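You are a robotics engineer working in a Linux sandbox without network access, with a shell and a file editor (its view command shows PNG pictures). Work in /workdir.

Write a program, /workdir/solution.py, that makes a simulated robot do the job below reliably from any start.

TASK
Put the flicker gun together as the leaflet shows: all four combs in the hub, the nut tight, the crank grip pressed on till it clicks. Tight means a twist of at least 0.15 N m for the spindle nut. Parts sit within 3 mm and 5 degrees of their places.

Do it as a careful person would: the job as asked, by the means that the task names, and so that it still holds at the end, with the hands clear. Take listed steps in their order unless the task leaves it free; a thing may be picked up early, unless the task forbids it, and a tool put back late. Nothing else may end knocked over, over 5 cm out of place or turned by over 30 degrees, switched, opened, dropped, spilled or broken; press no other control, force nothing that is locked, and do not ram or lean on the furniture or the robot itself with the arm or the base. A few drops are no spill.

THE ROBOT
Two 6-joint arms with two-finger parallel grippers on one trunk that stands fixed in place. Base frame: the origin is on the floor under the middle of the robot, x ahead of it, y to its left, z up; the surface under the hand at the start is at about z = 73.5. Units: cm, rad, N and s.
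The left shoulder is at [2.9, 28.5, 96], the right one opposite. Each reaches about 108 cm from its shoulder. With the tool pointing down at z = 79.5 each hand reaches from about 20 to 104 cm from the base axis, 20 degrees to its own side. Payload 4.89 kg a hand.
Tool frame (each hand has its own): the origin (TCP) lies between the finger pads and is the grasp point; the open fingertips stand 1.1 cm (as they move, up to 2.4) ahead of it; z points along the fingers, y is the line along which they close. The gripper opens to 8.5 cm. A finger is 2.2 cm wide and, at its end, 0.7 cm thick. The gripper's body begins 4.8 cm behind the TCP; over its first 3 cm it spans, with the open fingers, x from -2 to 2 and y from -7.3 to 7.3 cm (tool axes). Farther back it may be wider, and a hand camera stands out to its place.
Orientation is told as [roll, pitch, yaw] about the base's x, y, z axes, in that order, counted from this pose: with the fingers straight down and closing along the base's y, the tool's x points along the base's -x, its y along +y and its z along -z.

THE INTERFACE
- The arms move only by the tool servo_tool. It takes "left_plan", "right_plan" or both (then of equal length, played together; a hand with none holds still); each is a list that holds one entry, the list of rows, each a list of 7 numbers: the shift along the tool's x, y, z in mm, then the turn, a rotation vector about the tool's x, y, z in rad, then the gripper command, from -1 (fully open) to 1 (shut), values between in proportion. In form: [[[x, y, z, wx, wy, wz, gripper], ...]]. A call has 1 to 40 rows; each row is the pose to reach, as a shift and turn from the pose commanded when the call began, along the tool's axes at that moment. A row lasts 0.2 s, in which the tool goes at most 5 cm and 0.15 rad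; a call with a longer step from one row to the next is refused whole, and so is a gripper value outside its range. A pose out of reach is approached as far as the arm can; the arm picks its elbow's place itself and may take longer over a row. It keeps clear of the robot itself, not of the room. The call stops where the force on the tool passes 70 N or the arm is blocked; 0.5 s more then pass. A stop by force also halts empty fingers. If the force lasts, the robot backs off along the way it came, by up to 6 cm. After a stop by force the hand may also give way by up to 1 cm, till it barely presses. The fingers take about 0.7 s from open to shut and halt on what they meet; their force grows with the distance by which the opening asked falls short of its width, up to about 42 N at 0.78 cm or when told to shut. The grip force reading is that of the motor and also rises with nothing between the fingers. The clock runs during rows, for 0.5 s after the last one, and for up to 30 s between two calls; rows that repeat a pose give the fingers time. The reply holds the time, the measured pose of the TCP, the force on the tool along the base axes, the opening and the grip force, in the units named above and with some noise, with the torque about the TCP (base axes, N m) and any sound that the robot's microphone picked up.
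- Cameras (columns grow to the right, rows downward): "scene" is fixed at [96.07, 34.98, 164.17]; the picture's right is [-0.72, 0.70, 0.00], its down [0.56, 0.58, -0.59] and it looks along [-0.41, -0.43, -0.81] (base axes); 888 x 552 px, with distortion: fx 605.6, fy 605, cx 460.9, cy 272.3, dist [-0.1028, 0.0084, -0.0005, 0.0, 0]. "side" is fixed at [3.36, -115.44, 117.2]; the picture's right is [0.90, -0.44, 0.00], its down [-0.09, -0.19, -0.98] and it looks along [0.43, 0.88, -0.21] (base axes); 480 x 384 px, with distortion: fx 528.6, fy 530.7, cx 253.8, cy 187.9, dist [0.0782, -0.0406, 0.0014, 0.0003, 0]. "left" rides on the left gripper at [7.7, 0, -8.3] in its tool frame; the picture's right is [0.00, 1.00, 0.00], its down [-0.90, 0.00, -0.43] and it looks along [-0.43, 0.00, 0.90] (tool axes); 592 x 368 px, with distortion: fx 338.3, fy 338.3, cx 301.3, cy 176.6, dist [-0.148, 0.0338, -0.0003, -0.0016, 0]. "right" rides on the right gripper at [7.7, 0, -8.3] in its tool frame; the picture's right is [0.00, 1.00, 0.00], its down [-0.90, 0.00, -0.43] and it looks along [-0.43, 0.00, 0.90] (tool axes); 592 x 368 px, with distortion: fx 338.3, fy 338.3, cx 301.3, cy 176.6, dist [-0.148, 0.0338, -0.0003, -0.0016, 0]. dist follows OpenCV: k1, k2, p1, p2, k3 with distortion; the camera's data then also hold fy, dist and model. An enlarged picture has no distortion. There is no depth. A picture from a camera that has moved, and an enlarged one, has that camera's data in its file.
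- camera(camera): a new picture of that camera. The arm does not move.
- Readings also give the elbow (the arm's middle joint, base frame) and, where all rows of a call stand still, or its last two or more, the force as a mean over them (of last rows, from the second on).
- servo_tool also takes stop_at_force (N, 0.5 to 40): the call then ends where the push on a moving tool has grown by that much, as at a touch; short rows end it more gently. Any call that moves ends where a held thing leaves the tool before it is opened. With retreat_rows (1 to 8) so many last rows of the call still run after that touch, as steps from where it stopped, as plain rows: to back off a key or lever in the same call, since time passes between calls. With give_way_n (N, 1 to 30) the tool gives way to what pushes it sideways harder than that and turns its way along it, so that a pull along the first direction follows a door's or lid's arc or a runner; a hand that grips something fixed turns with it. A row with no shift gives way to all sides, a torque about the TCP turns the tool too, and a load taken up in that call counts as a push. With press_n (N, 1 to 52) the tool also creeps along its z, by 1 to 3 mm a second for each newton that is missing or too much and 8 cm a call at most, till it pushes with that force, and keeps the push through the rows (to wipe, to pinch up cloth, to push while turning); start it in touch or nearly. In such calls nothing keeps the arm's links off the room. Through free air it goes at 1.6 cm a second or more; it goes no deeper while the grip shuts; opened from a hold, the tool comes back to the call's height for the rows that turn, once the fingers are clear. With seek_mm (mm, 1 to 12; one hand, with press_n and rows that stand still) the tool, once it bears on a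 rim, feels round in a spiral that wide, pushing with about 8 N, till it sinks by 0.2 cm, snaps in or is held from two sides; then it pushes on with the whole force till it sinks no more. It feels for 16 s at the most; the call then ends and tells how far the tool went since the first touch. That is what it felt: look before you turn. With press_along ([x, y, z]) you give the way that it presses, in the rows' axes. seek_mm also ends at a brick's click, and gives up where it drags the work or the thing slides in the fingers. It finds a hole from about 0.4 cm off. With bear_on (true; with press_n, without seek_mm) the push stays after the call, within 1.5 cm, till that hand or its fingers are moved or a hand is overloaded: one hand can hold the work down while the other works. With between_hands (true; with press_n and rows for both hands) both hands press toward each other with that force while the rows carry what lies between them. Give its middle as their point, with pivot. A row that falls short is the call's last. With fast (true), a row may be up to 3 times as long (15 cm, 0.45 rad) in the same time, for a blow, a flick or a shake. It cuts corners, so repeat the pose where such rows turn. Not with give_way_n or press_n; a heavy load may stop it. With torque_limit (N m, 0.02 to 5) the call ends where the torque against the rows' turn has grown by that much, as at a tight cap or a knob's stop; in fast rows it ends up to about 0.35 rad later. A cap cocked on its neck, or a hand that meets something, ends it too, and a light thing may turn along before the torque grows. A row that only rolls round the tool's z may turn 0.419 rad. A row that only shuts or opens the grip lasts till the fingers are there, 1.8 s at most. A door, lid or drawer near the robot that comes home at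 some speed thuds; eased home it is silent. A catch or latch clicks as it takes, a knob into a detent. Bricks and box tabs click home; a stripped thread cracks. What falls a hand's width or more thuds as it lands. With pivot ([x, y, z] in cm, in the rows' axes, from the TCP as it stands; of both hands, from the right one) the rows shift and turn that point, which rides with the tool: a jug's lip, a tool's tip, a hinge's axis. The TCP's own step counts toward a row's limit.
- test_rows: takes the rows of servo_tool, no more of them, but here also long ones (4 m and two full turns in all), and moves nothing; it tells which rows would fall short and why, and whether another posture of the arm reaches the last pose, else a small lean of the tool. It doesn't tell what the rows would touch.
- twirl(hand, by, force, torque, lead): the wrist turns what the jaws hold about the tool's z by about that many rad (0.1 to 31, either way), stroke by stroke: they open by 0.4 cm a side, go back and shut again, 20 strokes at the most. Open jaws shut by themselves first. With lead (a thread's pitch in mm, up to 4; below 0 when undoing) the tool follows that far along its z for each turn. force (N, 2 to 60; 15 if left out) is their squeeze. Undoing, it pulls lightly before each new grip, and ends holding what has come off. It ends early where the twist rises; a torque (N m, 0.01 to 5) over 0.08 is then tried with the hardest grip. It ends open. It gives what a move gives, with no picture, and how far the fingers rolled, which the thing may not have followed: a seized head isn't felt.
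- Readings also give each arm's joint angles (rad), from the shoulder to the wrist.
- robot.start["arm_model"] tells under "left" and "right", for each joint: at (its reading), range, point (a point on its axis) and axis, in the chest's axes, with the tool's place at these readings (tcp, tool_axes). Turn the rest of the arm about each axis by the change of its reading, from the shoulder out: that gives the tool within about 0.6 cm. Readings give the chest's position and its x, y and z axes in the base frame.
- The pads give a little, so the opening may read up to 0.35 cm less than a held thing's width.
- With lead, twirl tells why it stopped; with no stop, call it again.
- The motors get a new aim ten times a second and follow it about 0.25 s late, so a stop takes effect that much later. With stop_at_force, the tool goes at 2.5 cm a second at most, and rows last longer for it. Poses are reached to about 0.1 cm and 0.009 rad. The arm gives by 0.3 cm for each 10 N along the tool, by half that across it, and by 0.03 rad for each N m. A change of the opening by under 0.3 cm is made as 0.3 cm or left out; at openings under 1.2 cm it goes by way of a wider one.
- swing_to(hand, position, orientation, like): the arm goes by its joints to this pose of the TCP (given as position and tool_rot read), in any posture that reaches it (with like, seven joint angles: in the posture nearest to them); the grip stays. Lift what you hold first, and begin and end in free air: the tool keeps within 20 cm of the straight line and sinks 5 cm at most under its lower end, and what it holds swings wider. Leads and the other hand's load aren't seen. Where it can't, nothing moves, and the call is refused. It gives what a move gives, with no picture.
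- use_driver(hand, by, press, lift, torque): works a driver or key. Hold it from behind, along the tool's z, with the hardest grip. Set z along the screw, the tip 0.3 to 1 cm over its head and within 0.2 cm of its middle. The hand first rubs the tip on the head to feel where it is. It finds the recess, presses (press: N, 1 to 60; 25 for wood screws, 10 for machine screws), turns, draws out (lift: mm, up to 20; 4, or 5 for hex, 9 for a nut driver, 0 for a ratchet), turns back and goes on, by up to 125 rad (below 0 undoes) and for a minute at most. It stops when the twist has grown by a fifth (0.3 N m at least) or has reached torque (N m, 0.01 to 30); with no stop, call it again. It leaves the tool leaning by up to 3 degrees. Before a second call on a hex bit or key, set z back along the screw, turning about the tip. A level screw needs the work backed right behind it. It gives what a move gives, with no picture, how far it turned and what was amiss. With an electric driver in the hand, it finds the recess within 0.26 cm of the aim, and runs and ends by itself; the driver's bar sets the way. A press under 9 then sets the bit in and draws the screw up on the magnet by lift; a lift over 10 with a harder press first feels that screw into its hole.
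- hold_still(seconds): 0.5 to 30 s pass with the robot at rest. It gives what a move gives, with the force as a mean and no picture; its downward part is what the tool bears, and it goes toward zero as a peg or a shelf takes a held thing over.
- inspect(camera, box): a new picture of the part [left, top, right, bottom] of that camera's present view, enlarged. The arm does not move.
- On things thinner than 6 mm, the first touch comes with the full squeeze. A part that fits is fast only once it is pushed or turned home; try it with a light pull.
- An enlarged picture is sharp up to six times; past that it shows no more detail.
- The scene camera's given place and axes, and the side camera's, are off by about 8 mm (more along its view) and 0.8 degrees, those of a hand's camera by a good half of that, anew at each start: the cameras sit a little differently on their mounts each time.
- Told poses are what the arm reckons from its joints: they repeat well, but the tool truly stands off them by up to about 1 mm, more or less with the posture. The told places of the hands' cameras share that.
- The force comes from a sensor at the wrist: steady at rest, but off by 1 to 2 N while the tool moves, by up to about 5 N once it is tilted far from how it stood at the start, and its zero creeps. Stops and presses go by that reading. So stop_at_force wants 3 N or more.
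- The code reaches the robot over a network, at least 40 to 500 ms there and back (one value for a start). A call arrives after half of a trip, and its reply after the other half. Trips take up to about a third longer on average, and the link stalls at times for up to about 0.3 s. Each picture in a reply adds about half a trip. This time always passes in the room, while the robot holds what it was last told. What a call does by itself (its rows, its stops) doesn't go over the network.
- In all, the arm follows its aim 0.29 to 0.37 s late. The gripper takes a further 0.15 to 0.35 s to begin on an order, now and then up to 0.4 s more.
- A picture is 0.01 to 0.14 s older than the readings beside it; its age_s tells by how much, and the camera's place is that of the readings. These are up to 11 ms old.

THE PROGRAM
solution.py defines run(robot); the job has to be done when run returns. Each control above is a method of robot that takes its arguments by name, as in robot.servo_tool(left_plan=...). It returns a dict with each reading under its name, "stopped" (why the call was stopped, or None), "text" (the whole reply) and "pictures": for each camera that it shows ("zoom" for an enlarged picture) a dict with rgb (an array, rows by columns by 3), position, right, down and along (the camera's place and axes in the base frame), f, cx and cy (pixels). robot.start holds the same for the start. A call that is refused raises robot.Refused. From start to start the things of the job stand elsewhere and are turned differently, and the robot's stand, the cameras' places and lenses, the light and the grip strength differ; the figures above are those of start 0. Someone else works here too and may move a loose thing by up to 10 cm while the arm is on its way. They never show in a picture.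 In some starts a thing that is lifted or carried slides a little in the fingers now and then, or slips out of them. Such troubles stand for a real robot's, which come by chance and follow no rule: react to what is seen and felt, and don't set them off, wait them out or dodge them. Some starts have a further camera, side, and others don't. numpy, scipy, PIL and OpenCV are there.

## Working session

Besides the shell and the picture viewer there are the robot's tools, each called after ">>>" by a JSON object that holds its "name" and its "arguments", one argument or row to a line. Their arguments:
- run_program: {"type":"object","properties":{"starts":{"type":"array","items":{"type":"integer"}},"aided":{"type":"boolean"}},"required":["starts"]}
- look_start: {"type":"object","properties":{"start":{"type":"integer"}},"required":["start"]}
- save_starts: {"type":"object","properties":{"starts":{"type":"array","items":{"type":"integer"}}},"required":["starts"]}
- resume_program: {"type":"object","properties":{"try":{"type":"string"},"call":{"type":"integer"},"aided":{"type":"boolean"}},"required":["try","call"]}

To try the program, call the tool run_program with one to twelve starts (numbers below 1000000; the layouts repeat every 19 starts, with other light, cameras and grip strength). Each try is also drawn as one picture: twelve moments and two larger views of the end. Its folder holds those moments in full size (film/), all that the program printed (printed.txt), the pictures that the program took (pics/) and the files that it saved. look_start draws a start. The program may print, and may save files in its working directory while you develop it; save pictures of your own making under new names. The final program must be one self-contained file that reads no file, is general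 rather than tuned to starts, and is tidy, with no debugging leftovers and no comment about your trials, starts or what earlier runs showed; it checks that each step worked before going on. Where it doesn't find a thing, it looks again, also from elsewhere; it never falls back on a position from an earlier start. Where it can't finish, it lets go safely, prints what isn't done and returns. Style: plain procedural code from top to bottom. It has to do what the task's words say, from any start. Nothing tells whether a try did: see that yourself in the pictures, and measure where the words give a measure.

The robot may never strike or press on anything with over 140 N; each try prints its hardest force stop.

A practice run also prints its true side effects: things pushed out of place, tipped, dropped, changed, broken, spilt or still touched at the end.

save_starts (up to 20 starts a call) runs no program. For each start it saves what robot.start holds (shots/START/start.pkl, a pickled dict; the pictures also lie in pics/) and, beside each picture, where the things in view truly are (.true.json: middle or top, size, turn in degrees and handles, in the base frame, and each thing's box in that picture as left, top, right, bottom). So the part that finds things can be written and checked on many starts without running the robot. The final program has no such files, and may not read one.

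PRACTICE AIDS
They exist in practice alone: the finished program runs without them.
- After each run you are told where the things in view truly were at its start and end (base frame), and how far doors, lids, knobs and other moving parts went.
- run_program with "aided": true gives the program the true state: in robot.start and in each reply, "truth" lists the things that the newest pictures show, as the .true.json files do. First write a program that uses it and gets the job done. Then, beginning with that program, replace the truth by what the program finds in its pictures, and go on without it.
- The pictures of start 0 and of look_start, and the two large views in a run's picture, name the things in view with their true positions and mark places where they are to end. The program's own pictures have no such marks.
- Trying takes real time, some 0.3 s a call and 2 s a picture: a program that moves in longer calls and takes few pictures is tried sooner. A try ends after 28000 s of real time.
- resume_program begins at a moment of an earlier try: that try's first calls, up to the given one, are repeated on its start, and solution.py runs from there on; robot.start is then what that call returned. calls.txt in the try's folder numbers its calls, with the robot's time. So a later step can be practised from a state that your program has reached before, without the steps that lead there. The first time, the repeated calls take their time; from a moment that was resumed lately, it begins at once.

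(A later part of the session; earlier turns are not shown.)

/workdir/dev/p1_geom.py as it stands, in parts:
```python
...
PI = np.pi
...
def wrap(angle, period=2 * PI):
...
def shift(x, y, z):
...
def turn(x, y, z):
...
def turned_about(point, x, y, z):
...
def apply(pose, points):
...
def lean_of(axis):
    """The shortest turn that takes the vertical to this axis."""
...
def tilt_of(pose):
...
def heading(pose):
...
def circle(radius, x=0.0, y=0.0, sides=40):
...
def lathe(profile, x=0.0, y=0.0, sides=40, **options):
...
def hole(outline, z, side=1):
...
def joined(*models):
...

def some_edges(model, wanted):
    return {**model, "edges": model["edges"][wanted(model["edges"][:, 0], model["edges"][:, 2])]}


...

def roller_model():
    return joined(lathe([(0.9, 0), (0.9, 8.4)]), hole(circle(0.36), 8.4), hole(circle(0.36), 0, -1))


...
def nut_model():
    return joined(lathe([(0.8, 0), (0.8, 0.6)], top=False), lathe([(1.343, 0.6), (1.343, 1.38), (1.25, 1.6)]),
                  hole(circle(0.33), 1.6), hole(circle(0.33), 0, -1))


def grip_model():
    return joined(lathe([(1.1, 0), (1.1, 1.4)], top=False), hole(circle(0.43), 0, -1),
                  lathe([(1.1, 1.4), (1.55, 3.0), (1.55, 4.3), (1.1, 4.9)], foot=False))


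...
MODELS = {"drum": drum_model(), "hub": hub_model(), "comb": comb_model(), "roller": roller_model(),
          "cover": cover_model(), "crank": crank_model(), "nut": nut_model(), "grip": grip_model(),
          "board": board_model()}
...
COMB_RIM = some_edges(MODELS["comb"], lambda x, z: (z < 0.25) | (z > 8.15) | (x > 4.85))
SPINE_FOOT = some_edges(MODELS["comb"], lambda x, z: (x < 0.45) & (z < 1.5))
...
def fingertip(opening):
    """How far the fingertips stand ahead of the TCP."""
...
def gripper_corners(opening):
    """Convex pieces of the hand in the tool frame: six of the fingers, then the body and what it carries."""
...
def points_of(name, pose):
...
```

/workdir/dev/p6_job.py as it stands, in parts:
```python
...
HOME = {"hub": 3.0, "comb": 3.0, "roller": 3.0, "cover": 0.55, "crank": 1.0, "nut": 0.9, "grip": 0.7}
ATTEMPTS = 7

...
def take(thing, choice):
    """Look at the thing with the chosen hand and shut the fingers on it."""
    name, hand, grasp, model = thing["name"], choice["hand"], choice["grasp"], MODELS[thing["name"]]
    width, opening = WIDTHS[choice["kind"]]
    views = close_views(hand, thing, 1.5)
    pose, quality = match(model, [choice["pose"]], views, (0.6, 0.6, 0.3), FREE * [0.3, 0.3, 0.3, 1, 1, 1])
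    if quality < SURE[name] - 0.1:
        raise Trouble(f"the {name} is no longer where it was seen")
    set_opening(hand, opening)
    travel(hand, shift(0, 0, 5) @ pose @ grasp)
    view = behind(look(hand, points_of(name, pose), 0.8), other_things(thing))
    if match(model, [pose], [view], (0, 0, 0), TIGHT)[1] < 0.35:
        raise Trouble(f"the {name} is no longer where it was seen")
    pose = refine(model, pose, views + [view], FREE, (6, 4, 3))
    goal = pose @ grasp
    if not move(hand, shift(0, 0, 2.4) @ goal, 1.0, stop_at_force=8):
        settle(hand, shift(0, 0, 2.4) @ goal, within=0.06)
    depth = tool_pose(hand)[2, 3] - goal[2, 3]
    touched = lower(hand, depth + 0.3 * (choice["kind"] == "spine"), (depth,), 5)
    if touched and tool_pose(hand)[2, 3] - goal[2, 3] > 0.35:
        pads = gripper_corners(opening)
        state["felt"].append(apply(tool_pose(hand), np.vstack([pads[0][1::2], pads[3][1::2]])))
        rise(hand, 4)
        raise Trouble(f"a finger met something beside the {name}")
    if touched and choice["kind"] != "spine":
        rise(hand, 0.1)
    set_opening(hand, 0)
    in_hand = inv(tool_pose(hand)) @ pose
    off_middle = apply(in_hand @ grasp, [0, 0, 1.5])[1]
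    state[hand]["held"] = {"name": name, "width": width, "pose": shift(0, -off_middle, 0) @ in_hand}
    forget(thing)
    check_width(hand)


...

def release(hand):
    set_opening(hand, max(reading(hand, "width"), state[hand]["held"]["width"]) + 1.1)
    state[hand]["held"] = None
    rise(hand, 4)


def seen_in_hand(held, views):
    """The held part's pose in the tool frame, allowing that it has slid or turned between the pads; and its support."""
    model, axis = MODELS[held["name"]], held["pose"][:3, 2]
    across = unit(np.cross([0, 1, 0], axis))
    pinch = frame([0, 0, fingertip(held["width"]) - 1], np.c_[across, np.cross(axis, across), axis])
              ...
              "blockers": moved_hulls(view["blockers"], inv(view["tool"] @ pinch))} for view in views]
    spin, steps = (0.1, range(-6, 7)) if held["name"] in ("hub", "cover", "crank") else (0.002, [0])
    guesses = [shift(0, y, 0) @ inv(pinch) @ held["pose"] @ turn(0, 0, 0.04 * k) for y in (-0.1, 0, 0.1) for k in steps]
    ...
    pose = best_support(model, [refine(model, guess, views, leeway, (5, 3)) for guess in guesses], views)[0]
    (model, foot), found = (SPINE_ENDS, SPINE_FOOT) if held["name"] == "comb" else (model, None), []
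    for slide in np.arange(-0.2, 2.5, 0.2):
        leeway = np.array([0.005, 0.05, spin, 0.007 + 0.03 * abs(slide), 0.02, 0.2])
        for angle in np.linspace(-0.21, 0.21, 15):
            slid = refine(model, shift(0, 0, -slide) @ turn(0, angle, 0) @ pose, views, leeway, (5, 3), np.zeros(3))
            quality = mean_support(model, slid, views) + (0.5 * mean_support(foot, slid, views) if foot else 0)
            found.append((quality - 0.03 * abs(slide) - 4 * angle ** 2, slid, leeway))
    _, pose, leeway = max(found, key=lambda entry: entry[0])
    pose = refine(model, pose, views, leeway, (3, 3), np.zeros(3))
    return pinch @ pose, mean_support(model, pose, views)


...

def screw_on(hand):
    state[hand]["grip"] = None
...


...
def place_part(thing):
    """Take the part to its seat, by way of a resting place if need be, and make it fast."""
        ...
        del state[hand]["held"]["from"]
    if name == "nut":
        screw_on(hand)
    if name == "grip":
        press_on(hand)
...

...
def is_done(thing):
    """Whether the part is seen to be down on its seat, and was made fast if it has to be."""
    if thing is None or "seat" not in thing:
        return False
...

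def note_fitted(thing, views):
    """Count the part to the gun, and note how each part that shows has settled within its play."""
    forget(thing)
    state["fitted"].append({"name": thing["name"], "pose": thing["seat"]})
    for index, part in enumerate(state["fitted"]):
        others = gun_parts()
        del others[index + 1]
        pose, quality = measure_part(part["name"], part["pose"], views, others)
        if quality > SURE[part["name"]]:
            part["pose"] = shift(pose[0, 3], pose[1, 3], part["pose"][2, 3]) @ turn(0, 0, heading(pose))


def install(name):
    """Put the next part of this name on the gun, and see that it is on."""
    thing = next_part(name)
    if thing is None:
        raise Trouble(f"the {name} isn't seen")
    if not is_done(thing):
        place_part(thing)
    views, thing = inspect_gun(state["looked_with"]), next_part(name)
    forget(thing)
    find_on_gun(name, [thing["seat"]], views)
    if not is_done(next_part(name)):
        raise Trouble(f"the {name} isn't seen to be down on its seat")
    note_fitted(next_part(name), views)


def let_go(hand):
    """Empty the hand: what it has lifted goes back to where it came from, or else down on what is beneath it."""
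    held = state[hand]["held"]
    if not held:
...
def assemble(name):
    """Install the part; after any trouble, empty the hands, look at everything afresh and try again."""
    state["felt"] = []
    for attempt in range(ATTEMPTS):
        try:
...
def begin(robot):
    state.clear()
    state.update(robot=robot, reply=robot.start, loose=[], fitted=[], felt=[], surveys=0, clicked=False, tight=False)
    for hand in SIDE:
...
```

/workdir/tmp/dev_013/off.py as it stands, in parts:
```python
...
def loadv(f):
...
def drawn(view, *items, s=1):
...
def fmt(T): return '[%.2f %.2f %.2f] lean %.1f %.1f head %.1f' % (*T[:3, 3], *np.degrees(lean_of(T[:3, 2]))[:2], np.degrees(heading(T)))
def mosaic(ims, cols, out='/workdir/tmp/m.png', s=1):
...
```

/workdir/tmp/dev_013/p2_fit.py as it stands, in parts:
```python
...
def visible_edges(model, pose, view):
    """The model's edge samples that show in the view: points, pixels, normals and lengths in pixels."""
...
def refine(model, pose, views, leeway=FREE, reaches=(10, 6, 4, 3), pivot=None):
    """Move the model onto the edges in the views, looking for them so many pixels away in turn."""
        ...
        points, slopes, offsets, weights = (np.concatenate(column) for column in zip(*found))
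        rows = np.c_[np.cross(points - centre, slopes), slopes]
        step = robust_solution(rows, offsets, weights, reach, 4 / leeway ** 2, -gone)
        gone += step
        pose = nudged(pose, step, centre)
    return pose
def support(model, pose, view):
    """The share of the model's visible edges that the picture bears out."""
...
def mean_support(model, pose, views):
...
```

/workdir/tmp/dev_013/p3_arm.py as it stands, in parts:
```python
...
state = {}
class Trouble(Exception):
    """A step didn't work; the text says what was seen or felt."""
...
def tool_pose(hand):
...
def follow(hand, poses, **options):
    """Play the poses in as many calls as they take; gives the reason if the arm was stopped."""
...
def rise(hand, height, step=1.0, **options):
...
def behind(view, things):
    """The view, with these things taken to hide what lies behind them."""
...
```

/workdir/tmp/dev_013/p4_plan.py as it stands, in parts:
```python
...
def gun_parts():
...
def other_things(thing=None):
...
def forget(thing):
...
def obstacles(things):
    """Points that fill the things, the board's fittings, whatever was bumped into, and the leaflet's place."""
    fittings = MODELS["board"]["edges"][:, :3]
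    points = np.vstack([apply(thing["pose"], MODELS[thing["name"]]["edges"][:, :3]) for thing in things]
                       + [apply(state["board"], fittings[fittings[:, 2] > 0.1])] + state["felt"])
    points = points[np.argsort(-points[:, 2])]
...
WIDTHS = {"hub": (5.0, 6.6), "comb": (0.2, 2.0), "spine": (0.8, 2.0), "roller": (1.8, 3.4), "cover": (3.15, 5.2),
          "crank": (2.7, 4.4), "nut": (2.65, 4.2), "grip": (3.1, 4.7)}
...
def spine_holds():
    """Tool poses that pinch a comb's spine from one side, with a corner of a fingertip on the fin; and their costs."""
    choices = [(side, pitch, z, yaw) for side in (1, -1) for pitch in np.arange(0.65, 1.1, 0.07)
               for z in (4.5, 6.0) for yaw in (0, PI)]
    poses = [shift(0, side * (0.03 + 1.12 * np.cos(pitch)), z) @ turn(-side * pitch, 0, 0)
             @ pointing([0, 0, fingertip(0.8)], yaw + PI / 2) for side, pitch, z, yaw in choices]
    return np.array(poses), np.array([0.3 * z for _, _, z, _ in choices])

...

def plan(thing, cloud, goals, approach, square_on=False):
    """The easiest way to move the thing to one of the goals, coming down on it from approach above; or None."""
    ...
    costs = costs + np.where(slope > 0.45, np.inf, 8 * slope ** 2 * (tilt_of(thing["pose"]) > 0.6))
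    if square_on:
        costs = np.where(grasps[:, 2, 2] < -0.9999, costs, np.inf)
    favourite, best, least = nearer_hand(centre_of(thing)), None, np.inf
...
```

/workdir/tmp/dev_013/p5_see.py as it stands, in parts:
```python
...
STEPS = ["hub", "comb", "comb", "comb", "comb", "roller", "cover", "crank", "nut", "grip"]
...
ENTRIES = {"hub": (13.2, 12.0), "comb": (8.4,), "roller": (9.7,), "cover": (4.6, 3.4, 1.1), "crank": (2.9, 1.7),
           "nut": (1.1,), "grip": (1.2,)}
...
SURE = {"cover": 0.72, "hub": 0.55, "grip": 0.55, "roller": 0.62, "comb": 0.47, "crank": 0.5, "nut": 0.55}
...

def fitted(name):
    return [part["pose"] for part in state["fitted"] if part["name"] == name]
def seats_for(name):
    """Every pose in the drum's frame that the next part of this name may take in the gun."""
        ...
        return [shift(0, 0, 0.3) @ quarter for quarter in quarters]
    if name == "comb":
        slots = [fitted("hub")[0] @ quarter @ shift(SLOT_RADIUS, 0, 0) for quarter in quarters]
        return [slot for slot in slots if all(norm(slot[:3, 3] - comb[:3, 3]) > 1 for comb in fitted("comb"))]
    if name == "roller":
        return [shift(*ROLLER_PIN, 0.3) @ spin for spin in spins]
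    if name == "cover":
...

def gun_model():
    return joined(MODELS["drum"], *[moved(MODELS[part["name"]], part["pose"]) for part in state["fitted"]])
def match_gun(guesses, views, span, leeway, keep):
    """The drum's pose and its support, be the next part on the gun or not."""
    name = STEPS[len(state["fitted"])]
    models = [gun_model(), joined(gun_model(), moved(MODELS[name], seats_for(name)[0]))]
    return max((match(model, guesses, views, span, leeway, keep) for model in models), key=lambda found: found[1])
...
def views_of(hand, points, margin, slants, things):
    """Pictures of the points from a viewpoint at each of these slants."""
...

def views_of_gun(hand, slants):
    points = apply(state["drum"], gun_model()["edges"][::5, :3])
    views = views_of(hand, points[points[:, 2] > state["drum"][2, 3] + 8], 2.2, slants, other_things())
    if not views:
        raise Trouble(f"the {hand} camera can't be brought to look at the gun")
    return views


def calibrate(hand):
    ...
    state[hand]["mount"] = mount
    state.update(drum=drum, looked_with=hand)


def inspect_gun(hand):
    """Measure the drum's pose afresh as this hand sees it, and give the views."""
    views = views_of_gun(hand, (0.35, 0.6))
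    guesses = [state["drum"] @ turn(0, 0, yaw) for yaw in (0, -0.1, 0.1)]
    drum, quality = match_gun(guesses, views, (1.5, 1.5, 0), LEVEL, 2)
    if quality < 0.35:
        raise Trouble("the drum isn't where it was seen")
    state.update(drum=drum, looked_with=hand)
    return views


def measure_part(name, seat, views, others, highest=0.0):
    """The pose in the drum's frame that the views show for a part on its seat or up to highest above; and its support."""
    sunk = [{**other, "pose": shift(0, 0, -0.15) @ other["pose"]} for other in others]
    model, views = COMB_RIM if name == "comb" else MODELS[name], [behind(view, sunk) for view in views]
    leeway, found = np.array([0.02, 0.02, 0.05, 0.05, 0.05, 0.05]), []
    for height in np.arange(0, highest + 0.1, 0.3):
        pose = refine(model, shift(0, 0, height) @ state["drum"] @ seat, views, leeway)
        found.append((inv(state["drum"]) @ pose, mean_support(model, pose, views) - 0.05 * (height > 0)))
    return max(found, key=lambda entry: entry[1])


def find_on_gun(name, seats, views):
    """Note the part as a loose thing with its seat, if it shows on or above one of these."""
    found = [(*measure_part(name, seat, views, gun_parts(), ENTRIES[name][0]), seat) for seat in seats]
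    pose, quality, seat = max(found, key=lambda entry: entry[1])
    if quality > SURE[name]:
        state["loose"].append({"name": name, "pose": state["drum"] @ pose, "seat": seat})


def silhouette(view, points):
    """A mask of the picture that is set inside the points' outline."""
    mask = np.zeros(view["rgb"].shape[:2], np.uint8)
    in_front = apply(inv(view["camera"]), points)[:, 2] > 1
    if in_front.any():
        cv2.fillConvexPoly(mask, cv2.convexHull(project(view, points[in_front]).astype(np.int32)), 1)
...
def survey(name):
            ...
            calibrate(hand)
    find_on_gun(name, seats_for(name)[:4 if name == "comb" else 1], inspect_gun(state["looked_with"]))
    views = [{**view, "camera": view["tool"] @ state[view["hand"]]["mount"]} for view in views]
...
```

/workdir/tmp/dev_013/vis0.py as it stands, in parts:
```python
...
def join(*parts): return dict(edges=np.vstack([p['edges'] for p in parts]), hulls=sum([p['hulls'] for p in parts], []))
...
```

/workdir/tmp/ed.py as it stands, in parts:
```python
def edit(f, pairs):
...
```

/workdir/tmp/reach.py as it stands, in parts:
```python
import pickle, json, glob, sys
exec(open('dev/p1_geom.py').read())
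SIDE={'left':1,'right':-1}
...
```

>>> {"name": "resume_program", "arguments": {
  "try": "013_start40",
  "call": 439,
  "aided": true
}}

```text
start 40: the program ran to its end; ended at 1235 s after 7 calls; force stops 0; side effects: none; picture: runs/015_start40/film.png
truly, at the start (base frame, cm): slotted hub middle [58.7, -11.5, 78.6], turned -48.0 degrees; spring comb middle [67.0, -11.8, 78.5], turned -90.0 degrees; spring comb middle [67.0, -23.8, 78.5], turned -90.0 degrees; spring comb middle [74.5, -11.8, 78.5], turned -90.0 degrees; spring comb middle [74.5, -23.8, 78.5], turned -90.0 degrees; flick roller middle [56.0, -21.0, 78.6], turned -90.0 degrees; side cover middle [70.8, 45.0, 76.0], turned 15.0 degrees; crank middle [49.3, 49.1, 75.5], turned -139.0 degrees; spindle nut middle [54.5, 24.7, 75.2], turned -144.0 degrees; crank grip middle [45.4, -27.9, 75.2], turned -124.0 degrees; gun drum middle [63.9, 8.4, 81.1], turned -90.0 degrees; flicker gun work board middle [65.0, 11.0, 74.9], turned -90.0 degrees; leaflet middle [95.4, 12.1, 86.8], turned -91.0 degrees
truly, at the end (base frame, cm): side cover middle [64.0, 11.2, 84.1], turned -90.0 degrees; crank middle [68.5, 11.2, 86.1], turned 0.0 degrees; spindle nut middle [65.6, 11.2, 87.6], turned 44.0 degrees; crank grip middle [45.4, -27.9, 75.2], turned -125.0 degrees; gun drum middle [64.0, 8.6, 81.1], turned -90.0 degrees; flicker gun work board middle [65.0, 11.0, 74.9], turned -90.0 degrees
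[ 43.65 -26.28  81.18] [-0.024 -0.8   -0.761] [1.4 2.  0.7] [0.473 0.475 0.    2.501 3.274 2.325 1.126] None
[ 43.64 -26.28  80.29] [-0.024 -0.8   -0.761] [1.5 2.2 0.4] [0.473 0.511 0.    2.499 3.309 2.325 1.126] None
[ 43.64 -26.29  79.37] [-0.024 -0.8   -0.761] [0.8 2.4 0.1] [0.473 0.546 0.    2.498 3.341 2.325 1.126] None
[ 43.62 -26.27  78.47] [-0.024 -0.8   -0.761] [0.9 2.1 0.3] [0.473 0.581 0.    2.494 3.374 2.325 1.126] None
[ 43.67 -26.34  77.54] [-0.024 -0.8   -0.761] [1.1 2.3 0.2] [0.471 0.618 0.    2.491 3.409 2.325 1.124] None
[ 43.64 -26.32  76.64] [-0.024 -0.8   -0.761] [1.  2.2 0.3] [0.473 0.653 0.    2.487 3.438 2.325 1.124] None
```

```bash
cd /workdir; grep -A6 "RELAY" runs/013_start47/log.txt | grep -v "inspect_gun\|^--" | cut -c1-215; grep -A9 "RELAY" runs/013_start47/log.txt | grep "lower.*lean\|thud" | cut -c1-200
```

```text
[594|560|c257]    plan RELAY [46.21 -0.10 73.47] lean -2.2 -1.3 head 120.0 right spine cost 3.8 grasp [0.00 2.42 6.47] lean -37.2 0.0 head -90.0 | pick tilt 33 str 65.8 roll 1.48 | put tilt 37 str 32.4 roll 0.05 cpu
[613|573|c264]    take comb q 0.66 change [-0.00 0.01 0.01] lean 0.2 0.1 head 0.2 v091
[629|583|c269]    take comb q 0.66 change [-0.02 -0.00 -0.03] lean -0.0 -0.7 head 0.1 v092
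[638|591|c273]    lower True [ 77.85 -10.64  79.15] F [-1.4  1.  -0.3] w 2.04
[651|608|c280]    hold q 0.76 [-0.03 -0.30 -0.15] lean -3.2 -0.1 head 0.0 w 0.8 believed [45.16  2.03 93.45] [([45.1, 2.2, 93.5], 119.0, 4)] v094 cpu 1
[664|620|c282]    lower True [0.04 0.02 -0.04] lean 0.3 -0.0 head -0.1 F [ 2.5 -0.8 -0.2] w 0.8
[667|623|c284]    plan direct left comb cost 1.0 grasp [2.40 0.00 8.46] lean 0.0 -0.0 head 0.0 | pick tilt 3 str 43.9 roll -2.64 | put tilt 0 str 65.0 roll -0.24 cpu 0.3
[1093|1033|c455]    plan RELAY [44.72 -7.28 73.54] lean 1.8 -1.8 head -135.0 left spine cost 4.8 grasp [0.00 -2.58 6.24] lean 45.3 -0.0 head 90.0 | pick tilt 44 str 60.8 roll 0.34 | put tilt 45 str 34.7 roll 0.11 cp
[1137|1061|c469]    take comb q 0.59 change [0.01 -0.04 -0.04] lean -0.3 -0.4 head 0.7 v154
[1149|1068|c473]    take comb q 0.68 change [-0.09 0.02 0.07] lean 0.0 0.5 head -0.1 v155
[1155|1072|c475]    lower True [47.4   7.32 76.5 ] F [-0.9 -0.9  0.4] w 2.0
[1167|1085|c482]    hold q 0.79 [-0.06 0.05 0.11] lean 0.6 0.3 head 0.0 w 0.8 believed [42.96 -9.01 93.75] [([43.0, -9.0, 93.7], -134.0, 177)] v157 cpu 1
[1449|1283|c596]    plan RELAY [45.21 6.90 73.46] lean -2.2 -1.3 head 120.0 right spine cost 4.8 grasp [0.00 -2.58 6.24] lean 45.3 0.0 head -90.0 | pick tilt 44 str 25.1 roll -0.86 | put tilt 45 str 74.0 roll 0.12 c
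[1469|1295|c603]    take comb q 0.74 change [-0.04 0.05 -0.02] lean -0.3 -0.2 head -1.5 v197
[1479|1301|c607]    take comb q 0.59 change [0.02 0.07 0.02] lean 0.2 0.3 head -0.1 v198
[1486|1304|c609]    lower True [ 45.83 -10.79  76.45] F [ 1.2  0.6 -1.6] w 2.0
[1498|1320|c616]    hold q 0.71 [-0.02 0.18 0.14] lean 1.9 0.1 head -0.0 w 0.8 believed [43.94  8.93 93.74] [([43.9, 9.0, 93.6], 121.0, 178)] v200 cpu 2
[1516|1337|c623]    lower True [-0.06 -0.06 0.21] lean 0.2 0.1 head -0.1 F [-4.6  1.6  0.4] w 0.8
[1518|1340|c625]    > servo_tool ['heard: thud'] 
[1770|1508|c722]    plan RELAY [42.28 -12.72 73.54] lean -1.8 1.8 head 45.0 left spine cost 4.8 grasp [0.00 2.58 6.24] lean -45.3 0.0 head -90.0 | pick tilt 45 str 48.7 roll -0.56 | put tilt 45 str 37.7 roll -0.01 c
[1783|1515|c728]    take comb q 0.73 change [-0.02 0.07 -0.03] lean -0.1 -0.1 head -1.5 v239
[1795|1522|c732]    take comb q 0.65 change [-0.03 -0.01 0.05] lean 0.0 -0.0 head 0.1 v240
[1803|1527|c735]    lower True [42.58  5.65 76.48] F [-1.2 -1.   2.1] w 2.0
[1816|1541|c742]    hold q 0.88 [0.02 -0.36 -0.15] lean -3.9 0.0 head 0.0 w 0.8 believed [ 44.01 -11.1   93.46] [([44.1, -11.1, 93.4], 45.0, 3)] v242 cpu 1
[1834|1555|c749]    lower True [0.07 -0.15 0.00] lean -0.3 -0.1 head 0.4 F [ 0.4 -0.6  2. ] w 0.8
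[1838|1558|c751]    plan direct right comb cost 1.3 grasp [2.96 0.00 9.05] lean 0.0 -5.2 head 0.0 | pick tilt 3 str 38.4 roll -0.38 | put tilt 5 str 71.4 roll -2.59 cpu 0.1
[2058|1705|c844]    plan RELAY [46.72 1.28 73.48] lean -1.8 -1.8 head 135.0 right spine cost 4.9 grasp [0.00 -2.58 6.24] lean 45.3 0.0 head -90.0 | pick tilt 45 str 35.2 roll 1.33 | put tilt 45 str 71.4 roll -0.06 c
[2074|1715|c851]    take comb q 0.69 change [0.11 0.03 -0.00] lean 0.2 -0.2 head -0.1 v281
[2090|1722|c856]    take comb q 0.75 change [0.05 -0.02 0.01] lean -0.3 0.2 head -0.1 v282
[2100|1727|c861]    lower True [ 44.01 -14.42  76.48] F [-0.2 -1.1 -0.5] w 1.96
[2113|1740|c868]    hold q 0.67 [-0.04 0.15 0.19] lean 1.8 0.3 head 0.1 w 0.8 believed [44.97  2.97 93.71] [([44.9, 3.1, 93.6], 136.0, 178)] v284 cpu 1
[2128|1752|c872]    lower True [0.01 -0.00 0.18] lean 0.1 0.3 head -0.0 F [-4.5  1.8  0.7] w 0.8
[2129|1754|c874]    > servo_tool ['heard: thud'] 
[2322|1884|c956]    plan RELAY [46.34 15.63 73.51] lean 0.7 -2.4 head -165.0 right spine cost 4.8 grasp [0.00 -2.58 6.24] lean 45.3 0.0 head -90.0 | pick tilt 44 str 27.8 roll -0.18 | put tilt 45 str 74.5 roll -0.65
[2351|1903|c967]    take comb q 0.68 change [0.01 0.02 -0.02] lean 0.1 0.0 head -0.4 v323
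[2361|1909|c971]    take comb q 0.62 change [0.05 0.03 -0.01] lean 0.0 -0.2 head -0.2 v324
[2368|1913|c973]    lower True [41.65 -3.14 76.45] F [ 3.   0.5 -2.3] w 2.0
[2381|1926|c980]    hold q 0.72 [-0.02 0.08 0.11] lean 1.0 0.2 head 0.0 w 0.8 believed [44.01 14.99 93.71] [([43.9, 15.1, 93.6], -163.0, 178)] v326 cpu 1
[664|620|c282]    lower True [0.04 0.02 -0.04] lean 0.3 -0.0 head -0.1 F [ 2.5 -0.8 -0.2] w 0.8
[1186|1102|c489]    lower True [-0.03 0.05 0.01] lean -0.5 -0.3 head -0.1 F [ 0.8 -1.2  1.7] w 0.8
[1516|1337|c623]    lower True [-0.06 -0.06 0.21] lean 0.2 0.1 head -0.1 F [-4.6  1.6  0.4] w 0.8
[1518|1340|c625]    > servo_tool ['heard: thud'] 
[1834|1555|c749]    lower True [0.07 -0.15 0.00] lean -0.3 -0.1 head 0.4 F [ 0.4 -0.6  2. ] w 0.8
[2128|1752|c872]    lower True [0.01 -0.00 0.18] lean 0.1 0.3 head -0.0 F [-4.5  1.8  0.7] w 0.8
[2129|1754|c874]    > servo_tool ['heard: thud'] 
[2394|1936|c982]    lower True [0.01 -0.00 0.15] lean -0.1 -0.1 head -0.1 F [-0.7  0.6  0.5] w 0.8
```

```bash
cd /workdir; cat > tmp/a.py <<'E'
exec(open('dev/off.py').read())
d='runs/013_start47/'; ims=[]
E0=SPINE_ENDS
for n,ts in zip((94,157,200,242,284,326),(-0.11,0.10,-0.07,-0.15,0.01,-0.04)):
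    vs=[loadv(glob.glob(d+'v%03d*.pkl'%k)[0]) for k in (n-1,n)]; held=vs[0]['held']; out=[]
    for m in (E0,COMB_RIM,MODELS['comb']):
        SPINE_ENDS=m
        pose,q=seen_in_hand(held,vs); c=inv(held['pose'])@pose; out.append('q%.2f z%.2f a%.1f t%.1f'%(q,c[2,3],np.degrees(lean_of(c[:3,2]))[0],np.degrees(tilt_of(vs[1]['tool']@pose))))
    print(n,ts,' | '.join(out)); ims.append(drawn(vs[1],(COMB_RIM,vs[1]['tool']@pose)))
mosaic(ims,2)
E
python3 tmp/a.py
```

```text
94 -0.11 q0.76 z-0.15 a-3.2 t3.9 | q0.81 z-0.16 a-2.8 t3.7 | q0.78 z-0.16 a-2.7 t3.6
157 0.1 q0.79 z0.11 a0.6 t3.0 | q0.81 z0.11 a-0.5 t3.2 | q0.78 z0.09 a0.2 t3.3
200 -0.07 q0.64 z-2.01 a2.1 t3.5 | q0.47 z-2.13 a1.9 t3.4 | q0.51 z-1.57 a0.8 t2.8
242 -0.15 q0.88 z-0.15 a-3.9 t4.4 | q0.87 z-0.16 a-3.8 t4.5 | q0.82 z-0.15 a-3.7 t4.3
284 0.01 q0.66 z-0.24 a-0.0 t3.0 | q0.65 z-0.05 a0.0 t2.7 | q0.68 z-0.04 a0.1 t3.0
326 -0.04 q0.67 z-0.24 a-0.7 t2.5 | q0.52 z-0.02 a-1.1 t2.7 | q0.62 z0.08 a-0.4 t2.6
```

View /workdir/tmp/m.png

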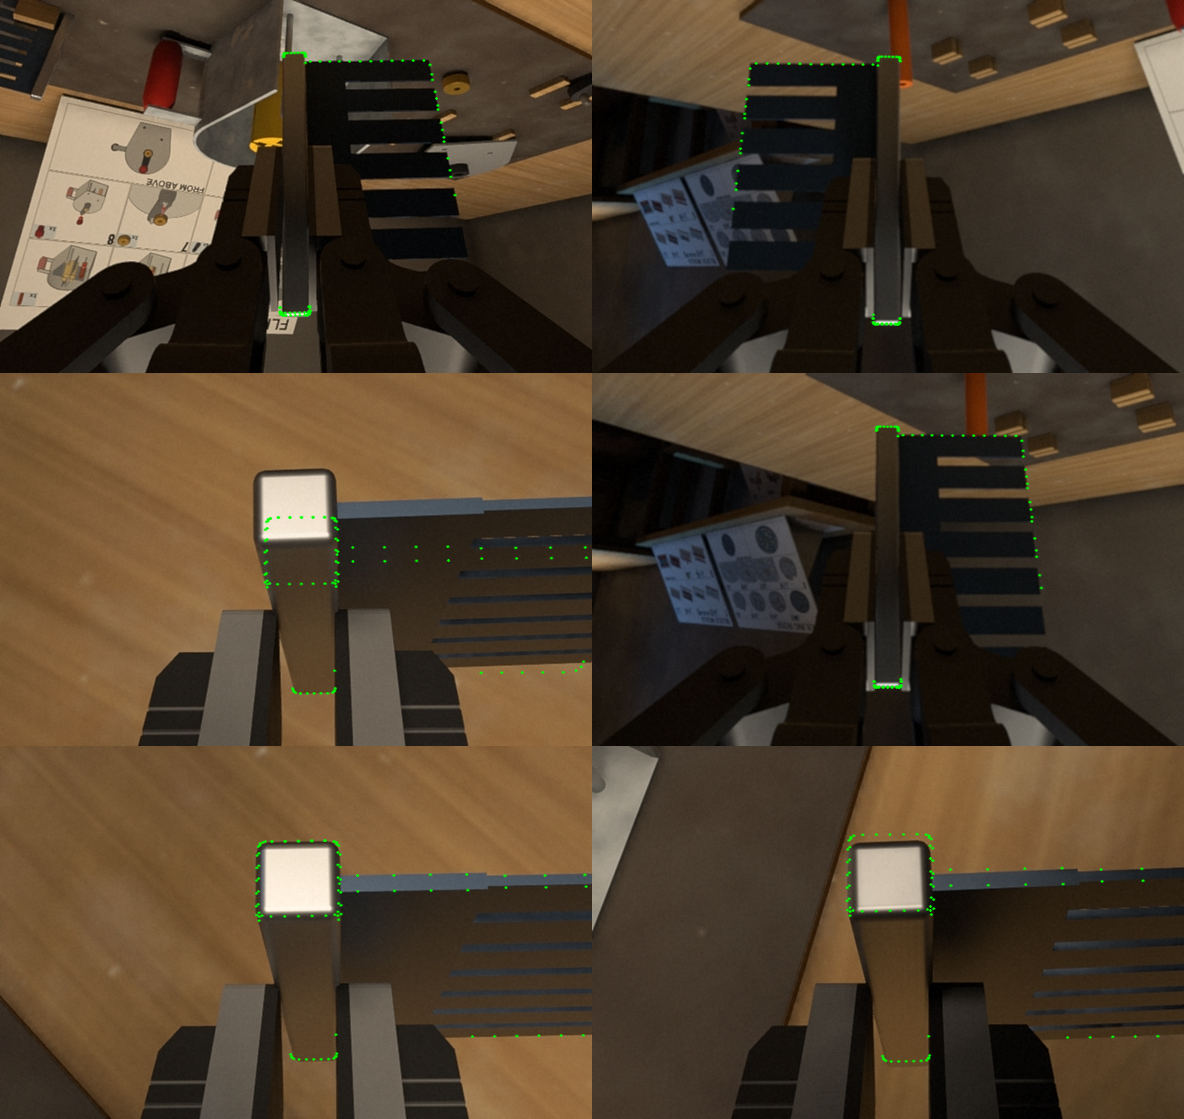

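```bash
cd /workdir; cat > tmp/e.py <<'E'
exec(open('tmp/ed.py').read())
edit('p1_geom.py',[
('''def roller_model():
    return joined(lathe([(0.9, 0), (0.9, 8.4)]), hole(circle(0.36), 8.4), hole(circle(0.36), 0, -1))
''','''def roller_model():
    return turned_part(lathe([(0.9, 0), (0.9, 8.4)]), hole(circle(0.36), 8.4), hole(circle(0.36), 0, -1))
'''),
('''    return joined(lathe([(0.8, 0), (0.8, 0.6)], top=False), lathe([(1.343, 0.6), (1.343, 1.38), (1.25, 1.6)]),
                  hole(circle(0.33), 1.6), hole(circle(0.33), 0, -1))
''','''    return turned_part(lathe([(0.8, 0), (0.8, 0.6)], top=False), lathe([(1.343, 0.6), (1.343, 1.38), (1.25, 1.6)]),
                       hole(circle(0.33), 1.6), hole(circle(0.33), 0, -1))
'''),
('''    return joined(lathe([(1.1, 0), (1.1, 1.4)], top=False), hole(circle(0.43), 0, -1),
                  lathe([(1.1, 1.4), (1.55, 3.0), (1.55, 4.3), (1.1, 4.9)], foot=False))
''','''    return turned_part(lathe([(1.1, 0), (1.1, 1.4)], top=False), hole(circle(0.43), 0, -1),
                       lathe([(1.1, 1.4), (1.55, 3.0), (1.55, 4.3), (1.1, 4.9)], foot=False))
'''),
('''def some_edges(model, wanted):''','''def turned_part(*models):
    """A model that looks the same however it is spun about its z."""
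    return {**joined(*models), "round": True}


def some_edges(model, wanted):'''),
])
edit('p2_fit.py',[('''        rows = np.c_[np.cross(points - centre, slopes), slopes]
''','''        rows = np.c_[np.cross(points - centre, slopes), slopes]
        if "round" in model:
            rows[:, :3] -= np.outer(rows[:, :3] @ pose[:3, 2], pose[:3, 2])
''')])
edit('p6_job.py',[
('''    model, axis = MODELS[held["name"]], held["pose"][:3, 2]
''','''    model, kind, axis = MODELS[held["name"]], held["kind"], held["pose"][:3, 2]
'''),
('''if held["name"] in ("hub", "cover", "crank") else (0.002, [0])''','''if kind in ("hub", "spine", "cover", "crank") else (0.002, [0])'''),
('''    (model, foot), found = (SPINE_ENDS, SPINE_FOOT) if held["name"] == "comb" else (model, None), []
''','''    model, found = {"comb": SPINE_ENDS, "spine": COMB_RIM}.get(kind, model), []
'''),
('''            quality = mean_support(model, slid, views) + (0.5 * mean_support(foot, slid, views) if foot else 0)
            found.append((quality - 0.03 * abs(slide) - 4 * angle ** 2, slid, leeway))
''','''            bonus = 0.5 * mean_support(SPINE_FOOT, slid, views) if kind == "comb" else 0
            found.append((mean_support(model, slid, views) + bonus - 0.03 * abs(slide) - 4 * angle ** 2, slid, leeway))
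'''),
('''{"name": name, "width": width, "pose": shift(0, -off_middle, 0) @ in_hand}''','''{"name": name, "kind": kind, "width": width, "pose": shift(0, -off_middle, 0) @ in_hand}'''),
('''    name, hand, grasp, model = thing["name"], choice["hand"], choice["grasp"], MODELS[thing["name"]]
    width, opening = WIDTHS[choice["kind"]]
''','''    name, hand, kind, grasp = thing["name"], choice["hand"], choice["kind"], choice["grasp"]
    model, (width, opening) = MODELS[name], WIDTHS[kind]
'''),
('''depth + 0.3 * (choice["kind"] == "spine")''','''depth + 0.3 * (kind == "spine")'''),
('''    if touched and choice["kind"] != "spine":''','''    if touched and kind != "spine":'''),
])
E
python3 tmp/e.py
cat > tmp/a.py <<'E'
exec(open('dev/off.py').read())
d='runs/013_start47/'; ims=[]
E0=COMB_RIM
for n,ts in zip((94,157,200,242,284,326),(-0.11,0.10,-0.07,-0.15,0.01,-0.04)):
    vs=[loadv(glob.glob(d+'v%03d*.pkl'%k)[0]) for k in (n-1,n)]; held={**vs[0]['held'],'kind':'spine'}; out=[]
    for m in (MODELS['comb'],E0):
        COMB_RIM=m
        pose,q=seen_in_hand(held,vs); c=inv(held['pose'])@pose; out.append('q%.2f %s t%.1f'%(q,fmt(c),np.degrees(tilt_of(vs[1]['tool']@pose))))
    print(n,ts,' | '.join(out)); ims.append(drawn(vs[1],(COMB_RIM,vs[1]['tool']@pose)))
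mosaic(ims[2:],2)
E
python3 tmp/a.py
```

```text
94 -0.11 q0.77 [-0.02 -0.22 -0.14] lean -3.6 -0.1 head -0.7 t4.3 | q0.81 [-0.05 -0.23 -0.14] lean -3.6 0.0 head -0.4 t4.4
157 0.1 q0.77 [-0.05 0.14 0.04] lean -0.6 0.5 head -0.6 t3.2 | q0.79 [-0.02 0.17 0.03] lean -0.3 0.3 head -0.8 t2.9
200 -0.07 q0.69 [-0.03 -0.09 -0.13] lean -0.7 0.1 head 1.6 t2.7 | q0.73 [-0.03 -0.09 -0.13] lean -0.7 0.0 head 1.6 t2.6
242 -0.15 q0.80 [0.01 -0.33 -0.15] lean -5.3 0.1 head -0.7 t5.8 | q0.80 [-0.02 -0.33 -0.16] lean -5.2 0.1 head -0.5 t5.7
284 0.01 q0.70 [-0.04 -0.03 -0.01] lean -0.0 0.4 head 0.6 t3.1 | q0.74 [-0.03 -0.04 -0.02] lean -0.1 0.3 head 0.7 t3.0
326 -0.04 q0.71 [-0.02 -0.09 -0.10] lean -0.8 0.2 head 1.6 t2.6 | q0.73 [-0.02 -0.09 -0.09] lean -0.8 0.1 head 1.6 t2.6
```

View /workdir/tmp/m.png

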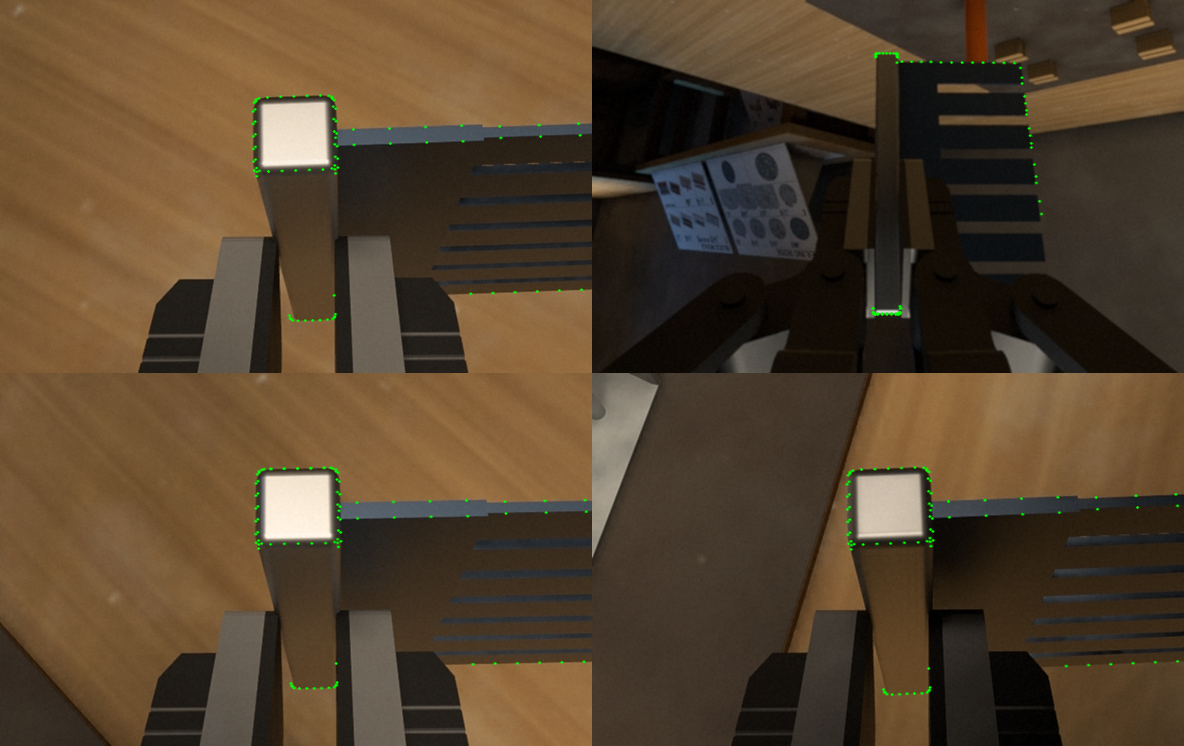

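```bash
cd /workdir; cat > tmp/e.py <<'E'
exec(open('tmp/ed.py').read())
edit('p4_plan.py',[
('''    """Points that fill the things, the board's fittings, whatever was bumped into, and the leaflet's place."""''',
 '''    """Points that fill the things, the board's fittings and the leaflet's place."""'''),
('''fittings[fittings[:, 2] > 0.1])] + state["felt"])''','''fittings[fittings[:, 2] > 0.1])])'''),
('''    """Tool poses that pinch a comb's spine from one side, with a corner of a fingertip on the fin; and their costs."""
''','''    """Tool poses that pinch a comb's spine from one side, with a corner of a fingertip on the fin; and their costs.

    The comb's lean in the fingers shows best with the camera over its top end.
    """
'''),
('''np.array([0.3 * z for _, _, z, _ in choices])''','''np.array([0.3 * pose[2, 3] + 2 * (pose[2, 0] < 0) for pose in poses])'''),
('''def plan(thing, cloud''','''def fingertips(tools, opening):
    """The two fingertips of a hand at each of these poses, as columns."""
    return (tools @ np.transpose([[0, side * opening / 2, fingertip(opening), 1] for side in (1, -1)]))[..., :3, :]


def plan(thing, cloud'''),
('''    if square_on:
''','''    for point in state["blocked"]:
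        costs = costs + 2 * np.exp(-((fingertips(picks, opening) - point[:, None]) ** 2).sum(1)).sum(1)
    if square_on:
'''),
])
edit('p5_see.py',[
('''def views_of_gun(hand, slants):
    points = apply(state["drum"], gun_model()["edges"][::5, :3])
    views = views_of(hand, points[points[:, 2] > state["drum"][2, 3] + 8], 2.2, slants, other_things())
''','''def views_of_gun(hand, slants):
    """Pictures of the gun's top that also show the seats of the next part."""
    name = next_name()
    gun, seats = gun_model()["edges"][::5, :3], np.vstack([points_of(name, seat) for seat in distinct_seats(name)])
    gun, seats = gun[gun[:, 2] > 8], seats[seats[:, 2] > 8.3]
    points = apply(state["drum"], np.vstack([gun, np.resize(seats, (max(len(gun), len(seats)), 3))]))
    views = views_of(hand, points, 2.2, slants, other_things())
'''),
('''def gun_model():''','''def distinct_seats(name):
    """The seats that a picture can tell apart."""
    return seats_for(name)[:4 if name == "comb" else 1]


def hub_twist():
    """How far the hub stands turned within its play on the spindle."""
    return wrap(heading(fitted("hub")[0]), PI / 2)


def gun_model():'''),
('''def fitted(name):''','''def next_name():
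    return STEPS[len(state["fitted"])]


def fitted(name):'''),
('''    name = STEPS[len(state["fitted"])]
    models =''','''    name = next_name()
    models ='''),
('''    """Measure the drum's pose afresh as this hand sees it, and give the views."""''',
 '''    """Measure afresh, as this hand sees them, the drum's pose and how the parts sit in their play; gives the views."""'''),
('''    state.update(drum=drum, looked_with=hand)
    return views


def measure_part(name, seat, views, others, highest=0.0):
    """The pose in the drum's frame that the views show for a part on its seat or up to highest above; and its support."""
    sunk = [{**other, "pose": shift(0, 0, -0.15) @ other["pose"]} for other in others]
    model, views = COMB_RIM if name == "comb" else MODELS[name], [behind(view, sunk) for view in views]
    leeway, found = np.array([0.02, 0.02, 0.05, 0.05, 0.05, 0.05]), []
    for height in np.arange(0, highest + 0.1, 0.3):
        pose = refine(model, shift(0, 0, height) @ state["drum"] @ seat, views, leeway)
        found.append((inv(state["drum"]) @ pose, mean_support(model, pose, views) - 0.05 * (height > 0)))
    return max(found, key=lambda entry: entry[1])


def find_on_gun(name, seats, views):
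    """Note the part as a loose thing with its seat, if it shows on or above one of these."""
    found = [(*measure_part(name, seat, views, gun_parts(), ENTRIES[name][0]), seat) for seat in seats]
    pose, quality, seat = max(found, key=lambda entry: entry[1])
    if quality > SURE[name]:
        state["loose"].append({"name": name, "pose": state["drum"] @ pose, "seat": seat})
''','''    state.update(drum=drum, looked_with=hand)
    for index, part in enumerate(state["fitted"]):
        others = gun_parts()
        del others[index + 1]
        pose, quality = measure_part(part["name"], part["pose"], views, others)
        if quality > SURE[part["name"]]:
            part["pose"] = seated(pose, part["pose"])
    return views


def seated(pose, seat):
    """The measured pose, made level and put at the seat's height."""
    return shift(pose[0, 3], pose[1, 3], seat[2, 3]) @ turn(0, 0, heading(pose))


def measure_part(name, seat, views, others, highest=0.0):
    """The pose in the drum's frame of a part on its seat or up to highest above it, and its support in the views."""
    sunk = [{**other, "pose": shift(0, 0, -0.15) @ other["pose"]} for other in others]
    model, views = COMB_RIM if name == "comb" else MODELS[name], [behind(view, sunk) for view in views]
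    views = [view for view in views if visible_edges(model, state["drum"] @ seat, view)[3].sum() > 100] or views
    guesses = [shift(0, 0, height) @ seat for height in np.arange(0, highest + 0.1, 0.3)]
    guesses += [turn(0, 0, twist) @ seat for twist in (-0.12, -0.06, 0.06, 0.12) if name in ("hub", "comb")]
    leeway, found = np.array([0.02, 0.02, 0.05, 0.05, 0.05, 0.05]), []
    for guess in guesses:
        pose = refine(model, state["drum"] @ guess, views, leeway)
        found.append((inv(state["drum"]) @ pose, mean_support(model, pose, views) - 0.05 * (guess[2, 3] > seat[2, 3])))
    return max(found, key=lambda entry: entry[1])


def find_on_gun(name, views):
    """If the part shows on or above a seat, note it as a loose thing with that seat, and give it."""
    found = [(*measure_part(name, seat, views, gun_parts(), ENTRIES[name][0]), seat) for seat in distinct_seats(name)]
    pose, quality, seat = max(found, key=lambda entry: entry[1])
    if quality <= SURE[name]:
        return None
    state["loose"].append({"name": name, "pose": state["drum"] @ pose, "seat": seat})
    return state["loose"][-1]
'''),
('''    find_on_gun(name, seats_for(name)[:4 if name == "comb" else 1], inspect_gun(state["looked_with"]))''',
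 '''    find_on_gun(name, inspect_gun(state["looked_with"]))'''),
])
edit('p6_job.py',[
('''ATTEMPTS = 7''','''ATTEMPTS = 12'''),
('''        pads = gripper_corners(opening)
        state["felt"].append(apply(tool_pose(hand), np.vstack([pads[0][1::2], pads[3][1::2]])))
''','''        state["blocked"] += list(fingertips(goal, opening).T)
'''),
('''    state[hand]["held"] = None
    rise(hand, 4)
''','''    state[hand]["held"] = None
    start = tool_pose(hand)
    backed_off = [start @ shift(0, 0, -distance) for distance in (0.3, 0.8, 1.5)]
    follow(hand, backed_off + [shift(0, 0, height) @ backed_off[-1] for height in (1, 2, 3)])
'''),
('''        leeway = np.array([0.005, 0.05, spin, 0.007 + 0.03 * abs(slide), 0.02, 0.2])''',
 '''        leeway = np.array([0.005, 0.05, spin, 0.1 if kind == "spine" else 0.007 + 0.03 * abs(slide), 0.02, 0.2])'''),
('''def screw_on(hand):''','''def square_up(hand):
    """Turn the hub back toward the middle of its play by the comb that is held in it."""
    twist, start = hub_twist(), tool_pose(hand)
    if abs(twist) > SLOT_PLAY:
        angles = [*np.linspace(0, -twist - np.sign(twist) * SLOT_PLAY, 6), -twist]
        follow(hand, [turned_about(state["drum"][:3, 3], 0, 0, angle) @ start for angle in angles], stop_at_force=8)


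def screw_on(hand):'''),
('''    if name == "nut":
        screw_on(hand)
''','''    if name == "comb":
        square_up(hand)
    if name == "nut":
        screw_on(hand)
'''),
('''    release(hand)
    state["loose"].append({"name": name, "pose": choice["goal"], "seat": choice["seat"]})


def next_part(name):
    things = [thing for thing in state["loose"] if thing["name"] == name]
    return max(things, key=lambda thing: ("seat" in thing, thing["pose"][0, 3]), default=None)
''','''    release(hand)
'''),
('''    if thing is None or "seat" not in thing:''','''    if "seat" not in thing:'''),
('''def note_fitted(thing, views):
    """Count the part to the gun, and note how each part that shows has settled within its play."""
    forget(thing)
    state["fitted"].append({"name": thing["name"], "pose": thing["seat"]})
    for index, part in enumerate(state["fitted"]):
        others = gun_parts()
        del others[index + 1]
        pose, quality = measure_part(part["name"], part["pose"], views, others)
        if quality > SURE[part["name"]]:
            part["pose"] = shift(pose[0, 3], pose[1, 3], part["pose"][2, 3]) @ turn(0, 0, heading(pose))


def install(name):
    """Put the next part of this name on the gun, and see that it is on."""
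    thing = next_part(name)
    if thing is None:
        raise Trouble(f"the {name} isn't seen")
    if not is_done(thing):
        place_part(thing)
    views, thing = inspect_gun(state["looked_with"]), next_part(name)
    forget(thing)
    find_on_gun(name, [thing["seat"]], views)
    if not is_done(next_part(name)):
        raise Trouble(f"the {name} isn't seen to be down on its seat")
    note_fitted(next_part(name), views)
''','''def install(name):
    """Put the next part of this name on the gun, and see that it is on."""
    things = [thing for thing in state["loose"] if thing["name"] == name]
    if not things:
        raise Trouble(f"the {name} isn't seen")
    thing = max(things, key=lambda thing: ("seat" in thing, thing["pose"][0, 3]))
    for _ in range(3):
        if is_done(thing) and (name != "comb" or abs(hub_twist()) < MAX_TWIST):
            break
        place_part(thing)
        thing = find_on_gun(name, inspect_gun(state["looked_with"]))
        if thing is None:
            raise Trouble(f"the {name} isn't seen on the gun")
    if not is_done(thing):
        raise Trouble(f"the {name} isn't seen to be down on its seat")
    forget(thing)
    state["fitted"].append({"name": name, "pose": seated(inv(state["drum"]) @ thing["pose"], thing["seat"])})
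'''),
('''    state["felt"] = []
''','''    state["blocked"] = []
'''),
('''fitted=[], felt=[], ''','''fitted=[], '''),
('''ATTEMPTS = 12''','''# The angle by which a comb goes round the spindle before it takes the hub along, and by which the hub may stand turned.
SLOT_PLAY, MAX_TWIST = 0.035, 0.055
ATTEMPTS = 12'''),
])
E
python3 tmp/e.py
cat > tmp/a.py <<'E'
exec(open('dev/off.py').read())
d='runs/013_start47/'; ims=[]
for n,ts in zip((94,157,200,242,284,326),(-0.11,0.10,-0.07,-0.15,0.01,-0.04)):
    vs=[loadv(glob.glob(d+'v%03d*.pkl'%k)[0]) for k in (n-1,n)]; held={**vs[0]['held'],'kind':'spine'}; out=[]
    pose,q=seen_in_hand(held,vs); c=inv(held['pose'])@pose; print(n,ts,'q%.2f %s t%.1f'%(q,fmt(c),np.degrees(tilt_of(vs[1]['tool']@pose))), (inv(held['pose']))[2,0].round(2))
E
python3 tmp/a.py
```

```text
94 -0.11 q0.81 [-0.04 -0.24 -0.15] lean -3.5 0.1 head -0.3 t4.2 -0.61
157 0.1 q0.81 [-0.02 0.19 0.02] lean 0.7 0.3 head -0.7 t2.9 -0.71
200 -0.07 q0.74 [-0.03 -0.10 -0.11] lean -0.7 0.0 head 1.6 t2.6 0.71
242 -0.15 q0.88 [-0.01 -0.32 -0.16] lean -3.3 -0.0 head -0.3 t3.9 -0.71
284 0.01 q0.75 [-0.03 -0.04 0.00] lean -0.1 0.3 head 0.7 t3.0 0.71
326 -0.04 q0.73 [-0.02 -0.09 -0.09] lean -0.8 0.1 head 1.6 t2.6 0.71
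```

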